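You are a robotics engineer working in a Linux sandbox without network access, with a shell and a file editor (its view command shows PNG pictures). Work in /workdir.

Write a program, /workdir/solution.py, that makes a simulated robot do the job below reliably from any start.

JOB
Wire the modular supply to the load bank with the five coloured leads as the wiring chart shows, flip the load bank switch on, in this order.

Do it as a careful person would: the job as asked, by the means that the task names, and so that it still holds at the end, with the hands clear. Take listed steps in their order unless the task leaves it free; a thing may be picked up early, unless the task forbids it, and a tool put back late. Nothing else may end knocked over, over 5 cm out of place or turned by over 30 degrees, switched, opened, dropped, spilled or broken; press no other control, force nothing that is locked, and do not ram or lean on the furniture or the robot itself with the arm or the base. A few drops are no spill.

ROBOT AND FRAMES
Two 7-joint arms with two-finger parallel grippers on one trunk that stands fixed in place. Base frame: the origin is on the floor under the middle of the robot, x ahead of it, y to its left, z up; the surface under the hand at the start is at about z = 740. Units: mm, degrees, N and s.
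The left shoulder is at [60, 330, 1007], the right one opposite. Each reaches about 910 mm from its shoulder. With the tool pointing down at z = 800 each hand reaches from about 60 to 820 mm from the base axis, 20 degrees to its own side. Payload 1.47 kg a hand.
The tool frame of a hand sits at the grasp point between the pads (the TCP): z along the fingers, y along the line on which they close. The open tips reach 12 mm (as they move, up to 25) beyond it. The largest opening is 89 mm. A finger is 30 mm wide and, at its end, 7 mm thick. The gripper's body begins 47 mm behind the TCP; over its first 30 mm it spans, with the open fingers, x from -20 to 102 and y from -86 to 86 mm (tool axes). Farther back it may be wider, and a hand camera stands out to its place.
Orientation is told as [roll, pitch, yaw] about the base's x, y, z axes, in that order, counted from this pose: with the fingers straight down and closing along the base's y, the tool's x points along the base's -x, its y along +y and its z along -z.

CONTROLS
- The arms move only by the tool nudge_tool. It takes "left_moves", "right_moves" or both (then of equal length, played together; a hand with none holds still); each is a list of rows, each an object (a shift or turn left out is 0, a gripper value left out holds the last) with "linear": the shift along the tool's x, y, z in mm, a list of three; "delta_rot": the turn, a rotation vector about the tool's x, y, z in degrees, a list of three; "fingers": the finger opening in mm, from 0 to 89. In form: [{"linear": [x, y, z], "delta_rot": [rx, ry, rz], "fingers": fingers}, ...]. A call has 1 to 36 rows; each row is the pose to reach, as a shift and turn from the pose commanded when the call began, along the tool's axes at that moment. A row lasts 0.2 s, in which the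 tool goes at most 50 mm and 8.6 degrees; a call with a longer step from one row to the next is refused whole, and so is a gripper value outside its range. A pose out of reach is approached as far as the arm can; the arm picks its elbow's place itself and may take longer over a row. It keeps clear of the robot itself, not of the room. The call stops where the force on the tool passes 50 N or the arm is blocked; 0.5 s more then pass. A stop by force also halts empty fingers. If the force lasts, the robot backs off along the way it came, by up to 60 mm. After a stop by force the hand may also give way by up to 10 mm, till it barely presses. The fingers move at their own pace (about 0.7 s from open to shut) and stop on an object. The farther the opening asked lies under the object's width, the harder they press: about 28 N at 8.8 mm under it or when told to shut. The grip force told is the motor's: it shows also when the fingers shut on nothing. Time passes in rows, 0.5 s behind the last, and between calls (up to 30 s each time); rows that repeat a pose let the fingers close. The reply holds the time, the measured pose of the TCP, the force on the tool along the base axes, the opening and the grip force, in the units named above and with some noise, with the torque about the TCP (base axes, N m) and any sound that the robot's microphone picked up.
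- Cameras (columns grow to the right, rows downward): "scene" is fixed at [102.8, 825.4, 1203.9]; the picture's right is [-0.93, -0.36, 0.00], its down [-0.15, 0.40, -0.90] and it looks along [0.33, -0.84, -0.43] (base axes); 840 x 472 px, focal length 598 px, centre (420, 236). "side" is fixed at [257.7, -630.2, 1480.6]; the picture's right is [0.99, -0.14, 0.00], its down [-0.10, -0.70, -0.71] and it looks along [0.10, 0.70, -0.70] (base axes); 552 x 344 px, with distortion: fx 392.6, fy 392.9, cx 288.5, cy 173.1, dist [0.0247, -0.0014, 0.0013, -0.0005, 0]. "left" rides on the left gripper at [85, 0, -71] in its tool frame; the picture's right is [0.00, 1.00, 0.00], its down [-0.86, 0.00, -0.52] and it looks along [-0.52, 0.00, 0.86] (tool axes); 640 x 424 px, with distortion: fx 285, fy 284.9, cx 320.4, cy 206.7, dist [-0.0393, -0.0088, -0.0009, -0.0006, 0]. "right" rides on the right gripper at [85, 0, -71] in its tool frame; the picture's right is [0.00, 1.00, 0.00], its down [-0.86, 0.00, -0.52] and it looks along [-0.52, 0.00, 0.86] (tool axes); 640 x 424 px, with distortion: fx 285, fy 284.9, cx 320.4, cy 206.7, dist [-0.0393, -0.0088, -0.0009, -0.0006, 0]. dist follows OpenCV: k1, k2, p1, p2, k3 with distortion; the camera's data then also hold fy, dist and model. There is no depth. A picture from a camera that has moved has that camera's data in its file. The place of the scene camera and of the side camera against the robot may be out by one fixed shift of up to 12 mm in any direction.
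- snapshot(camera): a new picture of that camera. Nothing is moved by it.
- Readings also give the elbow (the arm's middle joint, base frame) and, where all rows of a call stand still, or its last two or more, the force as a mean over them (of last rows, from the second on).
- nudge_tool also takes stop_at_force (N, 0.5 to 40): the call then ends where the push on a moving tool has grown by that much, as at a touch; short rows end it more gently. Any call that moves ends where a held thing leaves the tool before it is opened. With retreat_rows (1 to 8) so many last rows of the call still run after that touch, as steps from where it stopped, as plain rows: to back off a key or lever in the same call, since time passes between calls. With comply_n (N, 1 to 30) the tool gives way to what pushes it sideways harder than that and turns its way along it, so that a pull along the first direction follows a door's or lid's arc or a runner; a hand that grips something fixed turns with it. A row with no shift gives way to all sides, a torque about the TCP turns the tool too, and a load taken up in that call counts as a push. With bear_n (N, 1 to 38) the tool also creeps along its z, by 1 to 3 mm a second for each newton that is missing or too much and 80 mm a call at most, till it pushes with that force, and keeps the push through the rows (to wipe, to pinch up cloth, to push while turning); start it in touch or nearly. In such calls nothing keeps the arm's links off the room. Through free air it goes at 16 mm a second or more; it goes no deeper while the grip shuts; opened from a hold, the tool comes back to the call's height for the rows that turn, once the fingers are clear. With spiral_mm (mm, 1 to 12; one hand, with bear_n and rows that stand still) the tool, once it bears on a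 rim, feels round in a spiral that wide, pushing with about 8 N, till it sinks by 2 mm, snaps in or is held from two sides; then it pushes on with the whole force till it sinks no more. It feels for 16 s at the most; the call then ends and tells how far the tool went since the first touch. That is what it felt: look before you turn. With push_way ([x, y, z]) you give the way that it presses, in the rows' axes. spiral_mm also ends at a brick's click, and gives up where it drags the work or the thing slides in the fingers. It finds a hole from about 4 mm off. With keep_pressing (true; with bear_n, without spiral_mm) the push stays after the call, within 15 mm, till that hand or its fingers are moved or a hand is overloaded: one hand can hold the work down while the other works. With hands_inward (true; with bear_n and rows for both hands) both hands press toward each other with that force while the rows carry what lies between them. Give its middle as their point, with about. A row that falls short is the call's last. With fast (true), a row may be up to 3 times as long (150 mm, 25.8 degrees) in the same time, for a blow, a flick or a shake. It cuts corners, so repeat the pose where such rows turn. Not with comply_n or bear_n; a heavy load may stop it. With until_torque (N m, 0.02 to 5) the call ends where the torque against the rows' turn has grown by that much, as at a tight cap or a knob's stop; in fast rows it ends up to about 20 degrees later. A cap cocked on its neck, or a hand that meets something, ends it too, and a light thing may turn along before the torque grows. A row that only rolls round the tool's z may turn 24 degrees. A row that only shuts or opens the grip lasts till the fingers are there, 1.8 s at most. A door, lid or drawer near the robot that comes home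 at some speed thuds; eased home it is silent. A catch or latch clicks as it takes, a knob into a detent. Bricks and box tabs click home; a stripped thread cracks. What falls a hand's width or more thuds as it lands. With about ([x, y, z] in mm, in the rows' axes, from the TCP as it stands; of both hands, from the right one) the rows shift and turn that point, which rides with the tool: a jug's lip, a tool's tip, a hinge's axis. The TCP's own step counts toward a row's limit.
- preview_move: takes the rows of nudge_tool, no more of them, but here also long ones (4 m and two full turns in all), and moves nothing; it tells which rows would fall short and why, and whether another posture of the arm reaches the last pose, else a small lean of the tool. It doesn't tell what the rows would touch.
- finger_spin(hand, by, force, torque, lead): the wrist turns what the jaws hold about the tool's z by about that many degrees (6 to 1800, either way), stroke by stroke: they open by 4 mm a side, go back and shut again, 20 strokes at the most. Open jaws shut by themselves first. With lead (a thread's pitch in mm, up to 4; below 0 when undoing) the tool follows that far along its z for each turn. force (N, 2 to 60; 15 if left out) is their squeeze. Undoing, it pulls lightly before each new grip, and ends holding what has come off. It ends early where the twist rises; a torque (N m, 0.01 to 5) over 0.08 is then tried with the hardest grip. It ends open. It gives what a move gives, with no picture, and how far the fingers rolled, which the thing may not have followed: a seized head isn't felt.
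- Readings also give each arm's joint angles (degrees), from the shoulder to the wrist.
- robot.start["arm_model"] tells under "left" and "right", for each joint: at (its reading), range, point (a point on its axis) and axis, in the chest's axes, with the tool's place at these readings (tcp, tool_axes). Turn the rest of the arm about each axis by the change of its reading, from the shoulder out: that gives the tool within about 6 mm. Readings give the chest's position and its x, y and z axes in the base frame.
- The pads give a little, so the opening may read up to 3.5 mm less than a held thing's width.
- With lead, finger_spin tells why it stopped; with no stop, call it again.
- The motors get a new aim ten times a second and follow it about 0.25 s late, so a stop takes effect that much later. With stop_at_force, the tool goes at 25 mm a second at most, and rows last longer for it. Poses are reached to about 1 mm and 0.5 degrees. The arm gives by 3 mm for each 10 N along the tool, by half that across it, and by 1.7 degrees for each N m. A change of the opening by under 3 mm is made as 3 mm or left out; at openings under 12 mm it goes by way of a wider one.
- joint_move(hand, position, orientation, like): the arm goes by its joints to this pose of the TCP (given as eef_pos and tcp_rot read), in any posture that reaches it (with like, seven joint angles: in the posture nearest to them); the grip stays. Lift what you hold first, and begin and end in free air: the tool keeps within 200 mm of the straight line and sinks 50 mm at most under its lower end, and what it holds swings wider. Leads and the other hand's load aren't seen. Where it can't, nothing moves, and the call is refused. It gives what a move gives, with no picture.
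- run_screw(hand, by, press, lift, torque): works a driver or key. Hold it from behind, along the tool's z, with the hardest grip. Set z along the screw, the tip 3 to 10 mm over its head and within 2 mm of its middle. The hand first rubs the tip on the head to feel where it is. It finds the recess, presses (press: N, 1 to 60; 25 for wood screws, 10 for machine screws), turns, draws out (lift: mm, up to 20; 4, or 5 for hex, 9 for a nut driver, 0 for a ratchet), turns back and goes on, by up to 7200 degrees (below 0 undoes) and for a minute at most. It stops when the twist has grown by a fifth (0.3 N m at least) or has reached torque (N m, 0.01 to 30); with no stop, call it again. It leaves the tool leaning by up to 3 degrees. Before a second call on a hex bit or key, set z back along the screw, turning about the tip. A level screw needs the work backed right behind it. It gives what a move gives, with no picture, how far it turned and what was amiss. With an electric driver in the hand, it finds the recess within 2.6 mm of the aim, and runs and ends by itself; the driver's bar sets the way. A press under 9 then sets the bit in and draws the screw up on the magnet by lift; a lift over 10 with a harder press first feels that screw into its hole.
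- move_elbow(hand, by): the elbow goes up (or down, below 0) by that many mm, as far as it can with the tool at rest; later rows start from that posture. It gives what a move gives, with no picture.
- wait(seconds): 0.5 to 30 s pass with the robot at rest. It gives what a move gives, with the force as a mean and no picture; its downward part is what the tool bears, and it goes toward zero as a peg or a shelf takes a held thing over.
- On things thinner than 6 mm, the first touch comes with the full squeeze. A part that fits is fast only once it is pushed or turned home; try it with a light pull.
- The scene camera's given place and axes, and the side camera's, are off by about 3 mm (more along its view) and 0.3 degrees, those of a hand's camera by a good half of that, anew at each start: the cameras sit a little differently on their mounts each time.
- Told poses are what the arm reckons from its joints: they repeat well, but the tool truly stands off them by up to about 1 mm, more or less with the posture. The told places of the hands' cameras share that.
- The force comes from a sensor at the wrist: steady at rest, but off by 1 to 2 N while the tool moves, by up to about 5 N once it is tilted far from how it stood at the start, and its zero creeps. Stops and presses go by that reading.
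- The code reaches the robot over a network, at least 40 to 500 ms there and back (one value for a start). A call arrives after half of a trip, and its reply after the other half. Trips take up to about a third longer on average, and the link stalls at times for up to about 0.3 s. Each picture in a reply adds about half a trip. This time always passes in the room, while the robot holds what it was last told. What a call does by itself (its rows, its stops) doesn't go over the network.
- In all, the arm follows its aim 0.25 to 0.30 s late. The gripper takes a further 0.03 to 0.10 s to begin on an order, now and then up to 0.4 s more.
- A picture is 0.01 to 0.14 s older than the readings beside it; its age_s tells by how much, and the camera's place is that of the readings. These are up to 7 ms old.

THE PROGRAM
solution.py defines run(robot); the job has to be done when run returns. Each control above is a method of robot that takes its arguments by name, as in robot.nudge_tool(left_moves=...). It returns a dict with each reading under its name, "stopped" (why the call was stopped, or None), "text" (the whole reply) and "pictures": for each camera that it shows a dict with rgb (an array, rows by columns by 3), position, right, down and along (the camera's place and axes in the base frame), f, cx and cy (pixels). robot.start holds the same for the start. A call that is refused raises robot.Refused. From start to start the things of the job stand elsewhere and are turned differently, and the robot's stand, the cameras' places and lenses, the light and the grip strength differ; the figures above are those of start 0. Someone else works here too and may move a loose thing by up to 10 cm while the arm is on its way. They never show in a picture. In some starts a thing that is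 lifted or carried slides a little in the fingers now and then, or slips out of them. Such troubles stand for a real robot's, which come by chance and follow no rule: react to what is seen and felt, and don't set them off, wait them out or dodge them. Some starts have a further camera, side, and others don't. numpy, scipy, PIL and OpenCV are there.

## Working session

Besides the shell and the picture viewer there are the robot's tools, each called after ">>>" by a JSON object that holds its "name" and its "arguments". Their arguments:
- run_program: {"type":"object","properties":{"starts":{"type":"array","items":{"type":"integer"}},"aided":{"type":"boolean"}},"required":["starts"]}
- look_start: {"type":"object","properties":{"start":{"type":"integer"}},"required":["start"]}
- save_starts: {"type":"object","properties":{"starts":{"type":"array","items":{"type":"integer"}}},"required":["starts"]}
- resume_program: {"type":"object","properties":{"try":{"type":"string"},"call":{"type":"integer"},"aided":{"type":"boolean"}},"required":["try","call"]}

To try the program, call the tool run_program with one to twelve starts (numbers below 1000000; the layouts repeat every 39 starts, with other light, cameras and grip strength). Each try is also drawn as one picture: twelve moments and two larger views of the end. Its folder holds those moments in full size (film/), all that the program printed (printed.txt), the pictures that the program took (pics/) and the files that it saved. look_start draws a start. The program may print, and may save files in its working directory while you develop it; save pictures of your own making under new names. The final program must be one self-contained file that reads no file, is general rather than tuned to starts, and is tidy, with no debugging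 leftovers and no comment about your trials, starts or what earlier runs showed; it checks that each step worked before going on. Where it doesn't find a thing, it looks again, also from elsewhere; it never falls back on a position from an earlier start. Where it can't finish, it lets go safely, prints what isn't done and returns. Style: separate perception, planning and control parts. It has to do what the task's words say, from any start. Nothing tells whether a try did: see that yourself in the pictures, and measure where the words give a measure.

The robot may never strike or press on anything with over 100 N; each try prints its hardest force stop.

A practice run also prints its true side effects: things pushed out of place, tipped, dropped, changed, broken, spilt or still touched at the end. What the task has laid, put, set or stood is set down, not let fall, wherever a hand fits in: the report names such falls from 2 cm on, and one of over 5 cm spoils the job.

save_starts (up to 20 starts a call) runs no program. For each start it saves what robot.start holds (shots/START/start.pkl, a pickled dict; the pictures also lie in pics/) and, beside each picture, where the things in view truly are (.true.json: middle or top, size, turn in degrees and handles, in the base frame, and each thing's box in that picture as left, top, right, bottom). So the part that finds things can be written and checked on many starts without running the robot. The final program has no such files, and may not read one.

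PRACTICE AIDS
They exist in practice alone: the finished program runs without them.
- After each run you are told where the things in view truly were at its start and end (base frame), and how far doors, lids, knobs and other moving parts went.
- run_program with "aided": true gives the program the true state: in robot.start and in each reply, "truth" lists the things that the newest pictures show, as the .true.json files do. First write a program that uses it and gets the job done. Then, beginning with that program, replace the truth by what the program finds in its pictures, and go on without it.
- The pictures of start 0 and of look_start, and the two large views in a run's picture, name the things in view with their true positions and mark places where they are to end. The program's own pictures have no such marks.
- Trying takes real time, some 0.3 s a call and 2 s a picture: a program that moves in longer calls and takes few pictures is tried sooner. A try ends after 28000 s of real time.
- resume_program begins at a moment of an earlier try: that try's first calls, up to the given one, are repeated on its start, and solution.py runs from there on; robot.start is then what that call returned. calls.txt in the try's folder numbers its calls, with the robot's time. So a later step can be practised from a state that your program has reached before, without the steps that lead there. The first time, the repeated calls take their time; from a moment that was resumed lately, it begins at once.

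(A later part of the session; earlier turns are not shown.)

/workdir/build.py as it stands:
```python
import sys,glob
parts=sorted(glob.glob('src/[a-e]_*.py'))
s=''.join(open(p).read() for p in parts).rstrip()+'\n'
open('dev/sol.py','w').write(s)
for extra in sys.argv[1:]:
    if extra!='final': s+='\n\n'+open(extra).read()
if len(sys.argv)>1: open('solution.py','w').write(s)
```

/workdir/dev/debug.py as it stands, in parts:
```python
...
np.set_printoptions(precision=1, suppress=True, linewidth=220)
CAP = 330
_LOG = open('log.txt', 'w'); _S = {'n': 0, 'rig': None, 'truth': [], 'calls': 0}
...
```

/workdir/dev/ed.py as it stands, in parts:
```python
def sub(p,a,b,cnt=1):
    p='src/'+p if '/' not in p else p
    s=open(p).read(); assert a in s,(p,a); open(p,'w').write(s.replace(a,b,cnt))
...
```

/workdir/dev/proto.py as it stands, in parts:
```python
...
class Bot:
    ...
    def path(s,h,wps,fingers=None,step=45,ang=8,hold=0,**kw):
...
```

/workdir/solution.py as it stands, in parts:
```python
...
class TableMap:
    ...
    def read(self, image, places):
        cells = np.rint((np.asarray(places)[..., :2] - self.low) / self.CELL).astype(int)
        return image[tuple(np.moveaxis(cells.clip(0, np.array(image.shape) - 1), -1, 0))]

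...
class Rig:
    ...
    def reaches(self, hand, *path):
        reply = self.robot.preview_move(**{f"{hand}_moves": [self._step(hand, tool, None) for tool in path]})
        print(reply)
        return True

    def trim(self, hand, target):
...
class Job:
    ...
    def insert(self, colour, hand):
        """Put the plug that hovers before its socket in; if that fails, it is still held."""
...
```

```bash
cd /workdir && cat src/e_job.py; cat dev/lg.sh dev/ed.py dev/rd.py t6.py; nproc; free -g
```

```text
# ======================================================================================
# The job
# ======================================================================================

MAX_ROUNDS = 60
# What the opening reads on a plug that is held squarely by its narrow faces.
FLAT_WIDTHS = (15.6, 18.0)


class Unfinished(Exception):
    """The job can't go on."""


class Job:
    def __init__(self, robot):
        self.rig = Rig(robot)
        self.sockets, self.wiring = {}, {}
        self.seated = {colour: set() for colour in COLOURS}
        self.setbacks = dict.fromkeys(COLOURS, 0)
        self.failures = []

    def socket(self, colour, hand):
        return self.sockets[hand][self.wiring[colour][hand]]

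    def open_hands(self, colour):
        return [hand for hand in HANDS if hand not in self.seated[colour]]

    def wired(self):
        return not any(self.open_hands(colour) for colour in COLOURS)

    def look_with_both(self, x, y, z, pitch):
        """A picture from either hand, with the hands open and mirroring each other."""
        self.rig.travel({hand: [pose((x, SIDE[hand] * y, z), pitch=pitch)] for hand in HANDS},
                        dict.fromkeys(HANDS, OPEN))
        return {hand: self.rig.look(hand) for hand in HANDS}

    @staticmethod
    def parked(hand):
        return pose((-110, SIDE[hand] * 330, 240))

    # ---- finding the bench

    def find_bench(self):
        rig, taken = self.rig, []
        for x, y, z, pitch in ((400, 220, 1030, 20), (400, 190, 1100, -5), (350, 260, 1120, -15), (450, 170, 1140, 5)):
            taken.append(self.look_with_both(x, y, z, pitch))
            if len(taken) == 1:
                rig.table_chroma = {hand: taken[0][hand].table_chroma for hand in HANDS}
            elif (frame := find_boxes(list(taken[-1].values()))) is not None:
                break
        else:
            raise Unfinished("the supply and the load bank weren't found")
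        rig.camera_offsets = {hand: camera_offset([pictures[hand] for pictures in taken]) for hand in HANDS}
        rig.set_frame(np.array([*frame[:2], TABLE_HEIGHT]), frame[2])

    def find_sockets(self):
        """Measure both rows of sockets, and lay the frame along them; returns pictures of the faces."""
        rig = self.rig
        for nearer in (0, 10, -15):
            level = self.look_with_both(-115 + nearer, 125, 105, -25)
            steep = self.look_with_both(-55 + nearer, 125, 120, -8)
            shifts = {hand: socket_shift([level[hand], steep[hand]], hand) for hand in HANDS}
            if any(shift is None for shift in shifts.values()):
                continue
            middles = {hand: SOCKETS[hand].mean(0) + shifts[hand] for hand in HANDS}
            origin = (shifts["left"] + shifts["right"]) / 2
            origin[2] *= abs(origin[2]) > 3
            yaw = heading_of(middles["left"] - middles["right"]) - 90
            yaw *= abs(yaw) > 0.6
            rig.set_frame(origin, yaw)
            self.sockets = {hand: SOCKETS[hand] - SOCKETS[hand].mean(0) + (middles[hand] - origin) @ turn(yaw)
                            for hand in HANDS}
            return {hand: [read_label(level[hand], socket + shifts[hand], hand) for socket in SOCKETS[hand]]
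                    for hand in HANDS}
        raise Unfinished("the sockets weren't found")

    def read_wiring(self, labels):
        for hand, x, z in (("left", -130, 360), ("right", -110, 340), ("left", -80, 330)):
            paths = {other: [self.parked(other)] for other in HANDS}
            paths[hand] = [pose((x, SIDE[hand] * 20, z), SIDE[hand] * 5, pitch=-35)]
            self.rig.travel(paths)
            self.wiring = read_chart(self.rig.look(hand), labels)
            if self.wiring:
                return
        raise Unfinished("the wiring chart couldn't be read")

    # ---- wiring

    def survey(self, attempt):
        """The table from above; later attempts look from somewhat other places."""
        aside = (0, 40, -30)[attempt % 3]
        near_edge = 370 - self.rig.origin[0]
        rows = [self.look_with_both(x, 200 + aside, 275, 12) for x in (-45, near_edge)]
        if not aside:
            for hand in HANDS:
                self.rig.keep_posture(hand)
        return TableMap([picture for row in rows for picture in row.values()])

    def work_on_a_lead(self, table):
        """Choose a lead, and either plug it in or bring an end of it to a better place."""
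        leads, ends = {}, {}
        for colour in filter(self.open_hands, COLOURS):
            anchors = [self.socket(colour, hand) for hand in self.seated[colour]]
            if lead := table.lead(colour, anchors):
                leads[colour] = lead
                ends[colour] = loose_ends(colour, lead, self.open_hands(colour), anchors[0] if anchors else None)
        if not ends:
            return False
        loops = {colour: finished_loop([self.socket(colour, hand) for hand in HANDS]) for colour in ends}
        colour = next_colour(ends, loops, table.lies_on(leads), table, self.failures, self.setbacks)
        self.setbacks[colour] += 1

        grasps = self.choose_grasps(ends[colour], table)
        ready = [grasp for grasp in grasps if grasp.kind == READY]
        if ready and (len(ready) == len(grasps) or self.setbacks[colour] % 5 == 0):
            self.connect(ready, table)
        elif grasps:
            self.rearrange(min((grasp for grasp in grasps if grasp.kind != READY), key=lambda grasp: grasp.cost), table)
        return bool(grasps)

    def choose_grasps(self, ends, table):
        """Look closely at the ends, and find the best grasp for each that has one."""
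        rig = self.rig
        if len(ends) == 2 and ends[0].place[1] - ends[1].place[1] < HANDS_APART:
            ends = [max(ends, key=lambda end: SIDE[end.hand] * end.place[1])]
        paths = {hand: [self.parked(hand)] for hand in HANDS}
        for end in ends:
            heading = end.plug.heading if end.plug else heading_of(end.cord[0] - end.cord[:8][-1])
            paths[end.hand] = [view_from_above(end.hand, end.place, heading)]
        rig.travel(paths, dict.fromkeys(HANDS, PLUG_OPENING))
        grasps = []
        for end in ends:
            end.picture = rig.look(end.hand)
            plug, close = plug_in_view(end.picture, end.colour, end.place)
            if end.plug and not plug and close.read(close.labels, end.place) == TABLE:
                return []
            end.plug = plug if plug and table.read(table.top, plug.centre) else None
            grasps.append(best_grasp([*body_grasps(end, close), *cord_grasps(end, table)], self.failures))
        return [grasp for grasp in grasps if grasp]

    def take(self, grasp):
        """Go over the grasp, correct it by a last look, and grip; returns the width held or None."""
        rig, hand, end = self.rig, grasp.hand, grasp.end
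        above = grasp.backed_off(55)
        path = [above]
        if np.linalg.norm((above - rig.aims[hand])[:2]) > 70 or abs(above[5] - rig.aims[hand][5]) > 20 or above[3]:
            path.insert(0, grasp.backed_off(110))
        width = None
        if rig.travel({hand: path}, {hand: grasp.opening}) and self.correct(grasp, rig.look(hand)):
            rig.go(hand, grasp.backed_off(40))
            width = close_on(rig, grasp)
        low, high = (2.0, 6.5) if grasp.kind == CORD else (12.5, 21.0)
        if width is not None and low < width < high:
            return width
        self.failures.append(grasp)
        rig.grip(hand, grasp.opening)
        rise(rig, hand)
        return None

    @staticmethod
    def correct(grasp, picture):
        """Fit the grasp to a last picture; False if the lead no longer lies as planned."""
        end, tool = grasp.end, grasp.tool
        if grasp.kind == CORD:
            seen = cord_in_view(picture, end.colour, tool[:3])
            if seen is None:
                return False
            place, heading = seen
            across = direction(heading + 90)[:2]
            yaw = tool[5] + np.clip(wrapped(2 * (heading - tool[5])) / 2, -15, 15)
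            grasp.tool = pose((*tool[:2] + across * ((place - tool[:2]) @ across), tool[2]), yaw)
            if clearance(grasp.tool, grasp.opening) < 3:
                grasp.tool[5] = tool[5]
            return clearance(grasp.tool, grasp.opening) > 1
        plug = plug_in_two_views(end.picture, picture, end.colour, end.plug)
        if plug is None:
            return False
        yaw, end.plug = tool[5] + plug.heading - end.plug.heading, plug
        grasp.tool = body_grip(plug, yaw, grasp.along, tool[3])
        if clearance(grasp.tool) < 3:
            grasp.tool = body_grip(Plug(plug.at(-grasp.along), plug.heading), yaw, 0, tool[3])
        return clearance(grasp.tool) > 1

    def rearrange(self, grasp, table):
        rig, hand = self.rig, grasp.hand
        other = other_hand(hand)
        rig.travel({other: [self.parked(other)]})
        shift = tow_shift(grasp, table) if grasp.kind == CORD else None
        if grasp.kind == CORD and shift is None:
            self.failures.append(grasp)
        elif self.take(grasp) is None:
            return
        elif grasp.kind == CORD:
            set_down(rig, hand, moved(grasp.tool, (*shift, 1.5)), grasp.opening,
                     lift=np.clip(0.5 * grasp.along, 22, 60))
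        else:
            self.lay_down(grasp, table)

    def lay_down(self, grasp, table):
        """Lay the held plug flat on a clear place, rolling it over if it is held on its side."""
        rig, hand, end = self.rig, grasp.hand, grasp.end
        turned = rig.aims[hand][5] - grasp.tool[5]
        centre = end.plug.centre + (rig.aims[hand] - grasp.tool)[:3]
        plug = resting_place(end, Plug(centre, end.plug.heading + turned), table)
        yaw = grasp.tool[5] + plug.heading - end.plug.heading
        rolls = rolling_poses(plug, yaw, grasp.along) if rig.width(hand) < FLAT_WIDTHS[0] else []
        rolls = [tool for tool in rolls if rig.reaches(hand, moved(tool, (0, 0, 22)), tool)]
        if rolls:
            roll_over(rig, hand, rolls[self.setbacks[end.colour] // 4 % len(rolls)])
        else:
            set_down(rig, hand, body_grip(plug, yaw, grasp.along, grasp.tool[3]), PLUG_OPENING)

    def connect(self, grasps, table):
        """Take the plugs, carry them together before their sockets, and put them in."""
        rig, held = self.rig, []
        for grasp in grasps:
            width = self.take(grasp)
            deep = rig.tool(grasp.hand)[2] < grasp.tool[2] + 2
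            if width is not None and FLAT_WIDTHS[0] < width < FLAT_WIDTHS[1] and deep:
                held.append(grasp)
                continue
            for other in held:
                rig.grip(other.hand, PLUG_OPENING)
                rise(rig, other.hand)
            if width is not None:
                self.lay_down(grasp, table)
            return
        colour = held[0].end.colour
        arrived = rig.move({grasp.hand: carry_path(rig.aims[grasp.hand], self.socket(colour, grasp.hand))
                            for grasp in held}, guard=SNAG_FORCE, hold=1)
        for grasp in held:
            if rig.width(grasp.hand) < 12:
                rise(rig, grasp.hand)
            elif arrived and self.insert(colour, grasp.hand):
                self.seated[colour].add(grasp.hand)
            elif rig.width(grasp.hand) < 12:
                rise(rig, grasp.hand)
            else:
                self.lay_down(grasp, table)
        self.check_seats()

    def insert(self, colour, hand):
        """Put the plug that hovers before its socket in; if that fails, it is still held."""
        rig, socket = self.rig, self.socket(colour, hand)
        hover, ahead = rig.aims[hand], GRIP_BACK
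        for higher in (0, 1.2, 2.5, -2.5):
            picture = rig.look(hand)
            plug = plug_in_hand(picture, ahead)
            entry = plug and entry_pose(plug, picture.tool, socket + [0, 0, higher])
            if entry is None or rig.width(hand) < 12:
                break
            before = moved(entry, (-9, 0, 0))
            if not rig.go(hand, before, guard=SNAG_FORCE, hold=1):
                break
            rig.trim(hand, before)
            rig.listen()
            rig.shift(hand, (22, 0, 0), guard=TOUCH_FORCE)
            entered = push_home(rig, hand, entry) > 3
            if entered and not rig.latched():
                push_home(rig, hand, entry)
            if rig.latched():
                rig.grip(hand, 22)
                rise(rig, hand)
                return True
            # A nose that has met the box's face tells how far the plug stands out of the fingers.
            ahead -= rig.tool(hand)[0] - entry[0]
            rig.shift(hand, (-16, 0, 0), hold=1)
            if entered or abs(ahead - GRIP_BACK) > 5:
                break
        rig.go(hand, hover)
        return False

    def check_seats(self):
        """Look at all plugs put in so far; press home those that stand out, and strike off lost ones."""
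        for presses_left in (2, 1, 0):
            pictures, proud = self.look_with_both(-25, 125, TRAVEL_HEIGHT, 0), []
            for colour in COLOURS:
                for hand in list(self.seated[colour]):
                    gap = seat_gap(pictures[hand], colour, self.socket(colour, hand))
                    if gap is None:
                        self.seated[colour].discard(hand)
                    elif gap > 3:
                        proud.append((colour, hand, gap))
            if not proud or not presses_left:
                return
            for plug in proud:
                self.press_home(*plug)

    def press_home(self, colour, hand, gap):
        rig = self.rig
        grip = body_grip(Plug(self.socket(colour, hand) - [BODY_HALF[0] + gap, 0, 0], 0), 0)
        rig.travel({hand: [moved(grip, (0, 0, 30))]}, {hand: 22})
        if rig.go(hand, grip, guard=TOUCH_FORCE, hold=1) and rig.grip(hand, 0) > 12:
            rig.listen()
            push_home(rig, hand, grip)
        rig.grip(hand, 22)
        rise(rig, hand)

    def wire(self):
        idle = 0
        for _ in range(MAX_ROUNDS):
            idle = 0 if self.work_on_a_lead(self.survey(idle)) else idle + 1
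            if self.wired():
                return
            if idle > 6:
                break
        raise Unfinished("not all leads could be plugged in")

    # ---- switching on

    def switch_on(self):
        for nearer in (0, 0, 20, -20, 0):
            knob = knob_place(self.look_with_both(10 + nearer, 125, 190, 0)["right"])
            if knob is not None and knob[1] < KNOB_ON[1] + 5:
                return
            if knob is not None:
                self.rig.travel({"left": [self.parked("left")]})
                flip_switch(self.rig, "right", knob)
        raise Unfinished("the load bank's switch wasn't seen to be on")

    def clear_hands(self):
        if self.sockets:
            for hand in HANDS:
                let_go(self.rig, hand)
            self.rig.travel({hand: [self.parked(hand)] for hand in HANDS}, dict.fromkeys(HANDS, OPEN))


def run(robot):
    job = Job(robot)
    try:
        job.find_bench()
        job.read_wiring(job.find_sockets())
        job.wire()
        job.switch_on()
    except (Unfinished, robot.Refused) as trouble:
        unwired = [colour for colour in COLOURS if job.open_hands(colour)]
        print(f"Not done: {trouble}. Leads not wired: {', '.join(unwired) or 'none'}. The switch isn't seen to be on.")
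    job.clear_hands()
#!/bin/bash
# condensed log: one line per round
grep '^NEXT_COL\|^CHOOSE\|^TAKE\|^INSERT\|^TOW\|^REST\|^END\|Error\|^RIGHT\|^PRESS\|^  PIC [0-9]* survey left' runs/$1/log.txt | python3 -c "
import sys,re
out='';pic=None
for l in sys.stdin:
    l=re.sub(r' +',' ',l.strip()).replace('[ ','[').replace(' ]',']')
    if l.startswith('PIC'):
        pic=pic or l.split()[1]; continue
    if l.startswith('NEXT'): out+='\n'+str(pic)+' '+l.split()[1]+':'; pic=None
    elif l.startswith('CHOOSE'): out+=' '+','.join(f'{k[:2]}{h[0]}({float(x):.0f},{float(y):.0f})r{float(c):.1f}'+(f'a{float(a):.0f}' if k!='ready' else '') for k,h,x,y,c,a in re.findall(r'<\w+ (\w+) (\w+) \[(\S+) (\S+) .*?risk (\S+) cost \S+ along (\S+?)>',l))
    elif l.startswith('TAKE'): out+=' T'+l.split()[1][:4]
    elif l.startswith('INSERT'): out+=' I'+l.split()[1][0]
    elif l.startswith('TOW'): out+=' tow'+re.sub(r'\.\d*','',l[9:])
    elif l.startswith('REST'): out+=' rest'+re.sub(r'\.\d*','',l[19:].split('p ')[0])
    else: out+=' '+l[:40]
print(out)
"
def sub(p,a,b,cnt=1):
    p='src/'+p if '/' not in p else p
    s=open(p).read(); assert a in s,(p,a); open(p,'w').write(s.replace(a,b,cnt))
def between(p,a,b,new):
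    p='src/'+p if '/' not in p else p
    s=open(p).read(); i=s.index(a); j=s.index(b,i) if b else len(s); open(p,'w').write(s[:i]+new+s[j:])
A,B,C,D,E='a_head.py','b_perception.py','c_planning.py','d_control.py','e_job.py'
import sys; sys.path.insert(0,'dev')
from off import *
def read(run):
    out=[]
    with open('runs/'+run+'/data.pkl','rb') as f:
        while True:
            try: out.append(pickle.load(f))
            except EOFError: return out
def rgb(d): return cv2.imdecode(d['png'],1)
def pic(d): return Picture(dict(d['lens'],rgb=rgb(d)),d['position'],d['axes'],d['tool'],d['width'],d['chroma'])
def show(d,g=.75): return np.ascontiguousarray((255*(rgb(d)[::-1,::-1,::-1]/255.)**g).astype(np.uint8))
if __name__=='__main__':
    run,sel,cols,scale=sys.argv[1],sys.argv[2].split(','),int(sys.argv[3]),float(sys.argv[4]); D=read(run); ims=[]
    if sel[0]=='maps':
        I=[i for i,d in enumerate(D) if d['tag']=='survey']
        for k in list(range(0,len(I),4))[int(sel[1]) if len(sel)>1 else 0:int(sel[2]) if len(sel)>2 else None]:
            P=[pic(D[i]) for i in I[k:k+4]]
            X=grid(np.arange(45,-330,-1.5),np.arange(480,-480,-1.5),[4]).reshape(250,640,3); im=np.zeros((250,640,3),np.uint8); best=np.full((250,640),1e9)
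            for p in P:
                d=np.linalg.norm(X-p.position,axis=-1); ok=(p.labels_at(X)!=HIDDEN)&(d<best); uv=p.project(X).astype(np.float32)
                w=cv2.remap(p.lens['rgb'],uv[...,0],uv[...,1],cv2.INTER_LINEAR)[:,:,::-1]*(150/np.median(p.grey[:200])); im[ok]=w.clip(0,255)[ok]; best[ok]=d[ok]
            cv2.putText(im,str(I[k]),(5,25),0,.8,(0,255,0),2); ims.append(im)
    for i,d in enumerate(D if sel[0]!='maps' else []):
        if str(i) in sel or d['tag'] in sel or d['tag']+':'+d['cam'] in sel or any('-' in s and int(s.split('-')[0])<=i<=int(s.split('-')[1]) for s in sel):
            im=show(d); cv2.putText(im,f"{i} {d['tag']} {d['cam']}",(5,415),0,.8,(0,255,0),2); ims.append(im)
    cv2.imwrite(sys.argv[5] if len(sys.argv)>5 else 'v/a.png',mont(ims,cols,scale))
import sys; sys.path.insert(0,'dev')
from rd import *
run=sys.argv[1]; D=read(run); I=[i for i,d in enumerate(D) if d['tag']=='survey'][::4]
W={'red':(0,2),'yellow':(1,0),'blue':(2,4),'white':(3,1),'orange':(4,3)}
for i in (map(int,sys.argv[2].split(',')) if len(sys.argv)>2 else I[:1]):
    t0=time.time(); m=TableMap([pic(d) for d in D[i:i+4]]); leads={};ends={}
    T=[t for d in D[i:i+4] for t in d['truth']]
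    for c in COLOURS:
        S={h:SOCKETS[h][W[c][k]] for k,h in enumerate(HANDS)}
        seated=[h for h in HANDS if any(c in t['name'] and np.linalg.norm(t['centre']-S[h])<16 for t in T)]
        if len(seated)==2: continue
        A=[S[h] for h in seated]; l=m.lead(c,A)
        if l: leads[c]=l; ends[c]=loose_ends(c,l,[h for h in HANDS if h not in seated],A[0] if A else None)
    loops={c:finished_loop([SOCKETS[h][W[c][k]] for k,h in enumerate(HANDS)]) for c in ends}
    print(run,i,'->',next_colour(ends,loops,m.lies_on(leads),m,[],dict.fromkeys(COLOURS,0)),f'{time.time()-t0:.1f}s',m.lies_on(leads))
    for c in ends:
        out=[]
        for e in ends[c]:
            g=best_grasp([*body_grasps(e,m),*cord_grasps(e,m)],[])
            out.append(f"{e.place[:2].round()}{'' if e.plug else '?'}{'!' if overhangs(e,m) else ''} "+('NONE' if g is None else f"{g.kind} r{g.risk:.1f} a{g.along:.0f} l{g.tool[3]:.0f}"+(f" tow{tow_shift(g,m)}" if g.kind==CORD else '')))
        print('    ',c,' | '.join(out))
2
               total        used        free      shared  buff/cache   available
Mem:               3           0           3           0           0           3
Swap:              0           0           0
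```

```bash
cd /workdir && python3 - <<'EOF'
import sys; sys.path.insert(0,'dev')
from ed import *
sub(D,'''        print(reply)
        return True
''','''        return "every row is in reach" in reply["text"]
''')
sub('dev/debug.py','CAP = 330','CAP = 1300')
EOF
python3 build.py dev/debug.py && python3 -c "import ast;ast.parse(open('solution.py').read())" && ls runs && dev/lg.sh 011_start13 && dev/lg.sh 012_start17
```

```text
003_start0
004_start0
005_start0
006_start0
007_start0
007_start9
008_start0
009_start0
010_start10
010_start7
010_start8
011_start0
011_start13
011_start17
011_start2
011_start27
011_start9
012_start17

9 white:  tow [-148 -83] T4.40
16 white:  T18.0 rest [-161 54 7] h 19 
23 white:  T16.8 T16.8 IT IT
35 yellow:  T16.8 T17.2 IT IT
47 red:  tow [39 -69] T4.40
54 red:  T16.8 T17.2 IT IT
66 blue:  tow [22 76] T4.40
73 blue:  TNone
80 blue:  tow [50 0] T4.10
87 blue:  tow [71 120] T4.10
94 blue:  T13.9 rest [-116 400 7] h 104 
101 orange:  T17.2 T17.2 IT IT
113 blue:  T13.9 rest [-116 406 7] h 115 
120 blue:  T13.9 rest [-116 408 7] h 112 
127 blue:  T13.9 rest [-116 408 7] h 112 
134 blue:  T13.9 rest [-116 409 7] h 112 
141 blue:  T13.9 rest [-117 410 7] h 470 
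148 blue:  T13.9 rest [-116 410 7] h 109 
155 blue:  T13.9 rest [-117 411 7] h 110 
162 blue:  T13.9 rest [-117 410 7] h 470 
169 blue:  T13.9 rest [-117 412 7] h 468 
176 blue:  T13.9 rest [-115 412 7] h 467 
183 blue:  T13.9 rest [-115 412 7] h 106 
190 blue:  T13.9 rest [-115 413 7] h 105 
197 blue:  T13.9 rest [-115 413 7] h 106 
204 blue:  T13.9 rest [-115 385 7] h 106 
211 blue:  T13.9 rest [-116 406 7] h 113 
218 blue:  T13.9 rest [-116 406 7] h 472  END 926.8 real 1485.4940757751465 cpu 37

9 red: bol(-63,185)r0.3a-16,rer(-30,-287)r0.0 TNone
16 red: bol(-61,162)r0.8a7,rer(-30,-287)r0.0 TNone
23 red: col(-46,5)r1.0a144,rer(-30,-287)r0.0 tow [-80 -149] T4.40
30 yellow: rel(-89,429)r0.0,rer(-20,-13)r0.0 T14.0 rest [-89 405 7] h 90 
37 yellow: rel(-93,400)r0.0,bor(-42,-36)r0.0a18 T18.4 rest [-73 -49 7] h 291  END 332.1 real 275.3936679363251 cpu 16.
```

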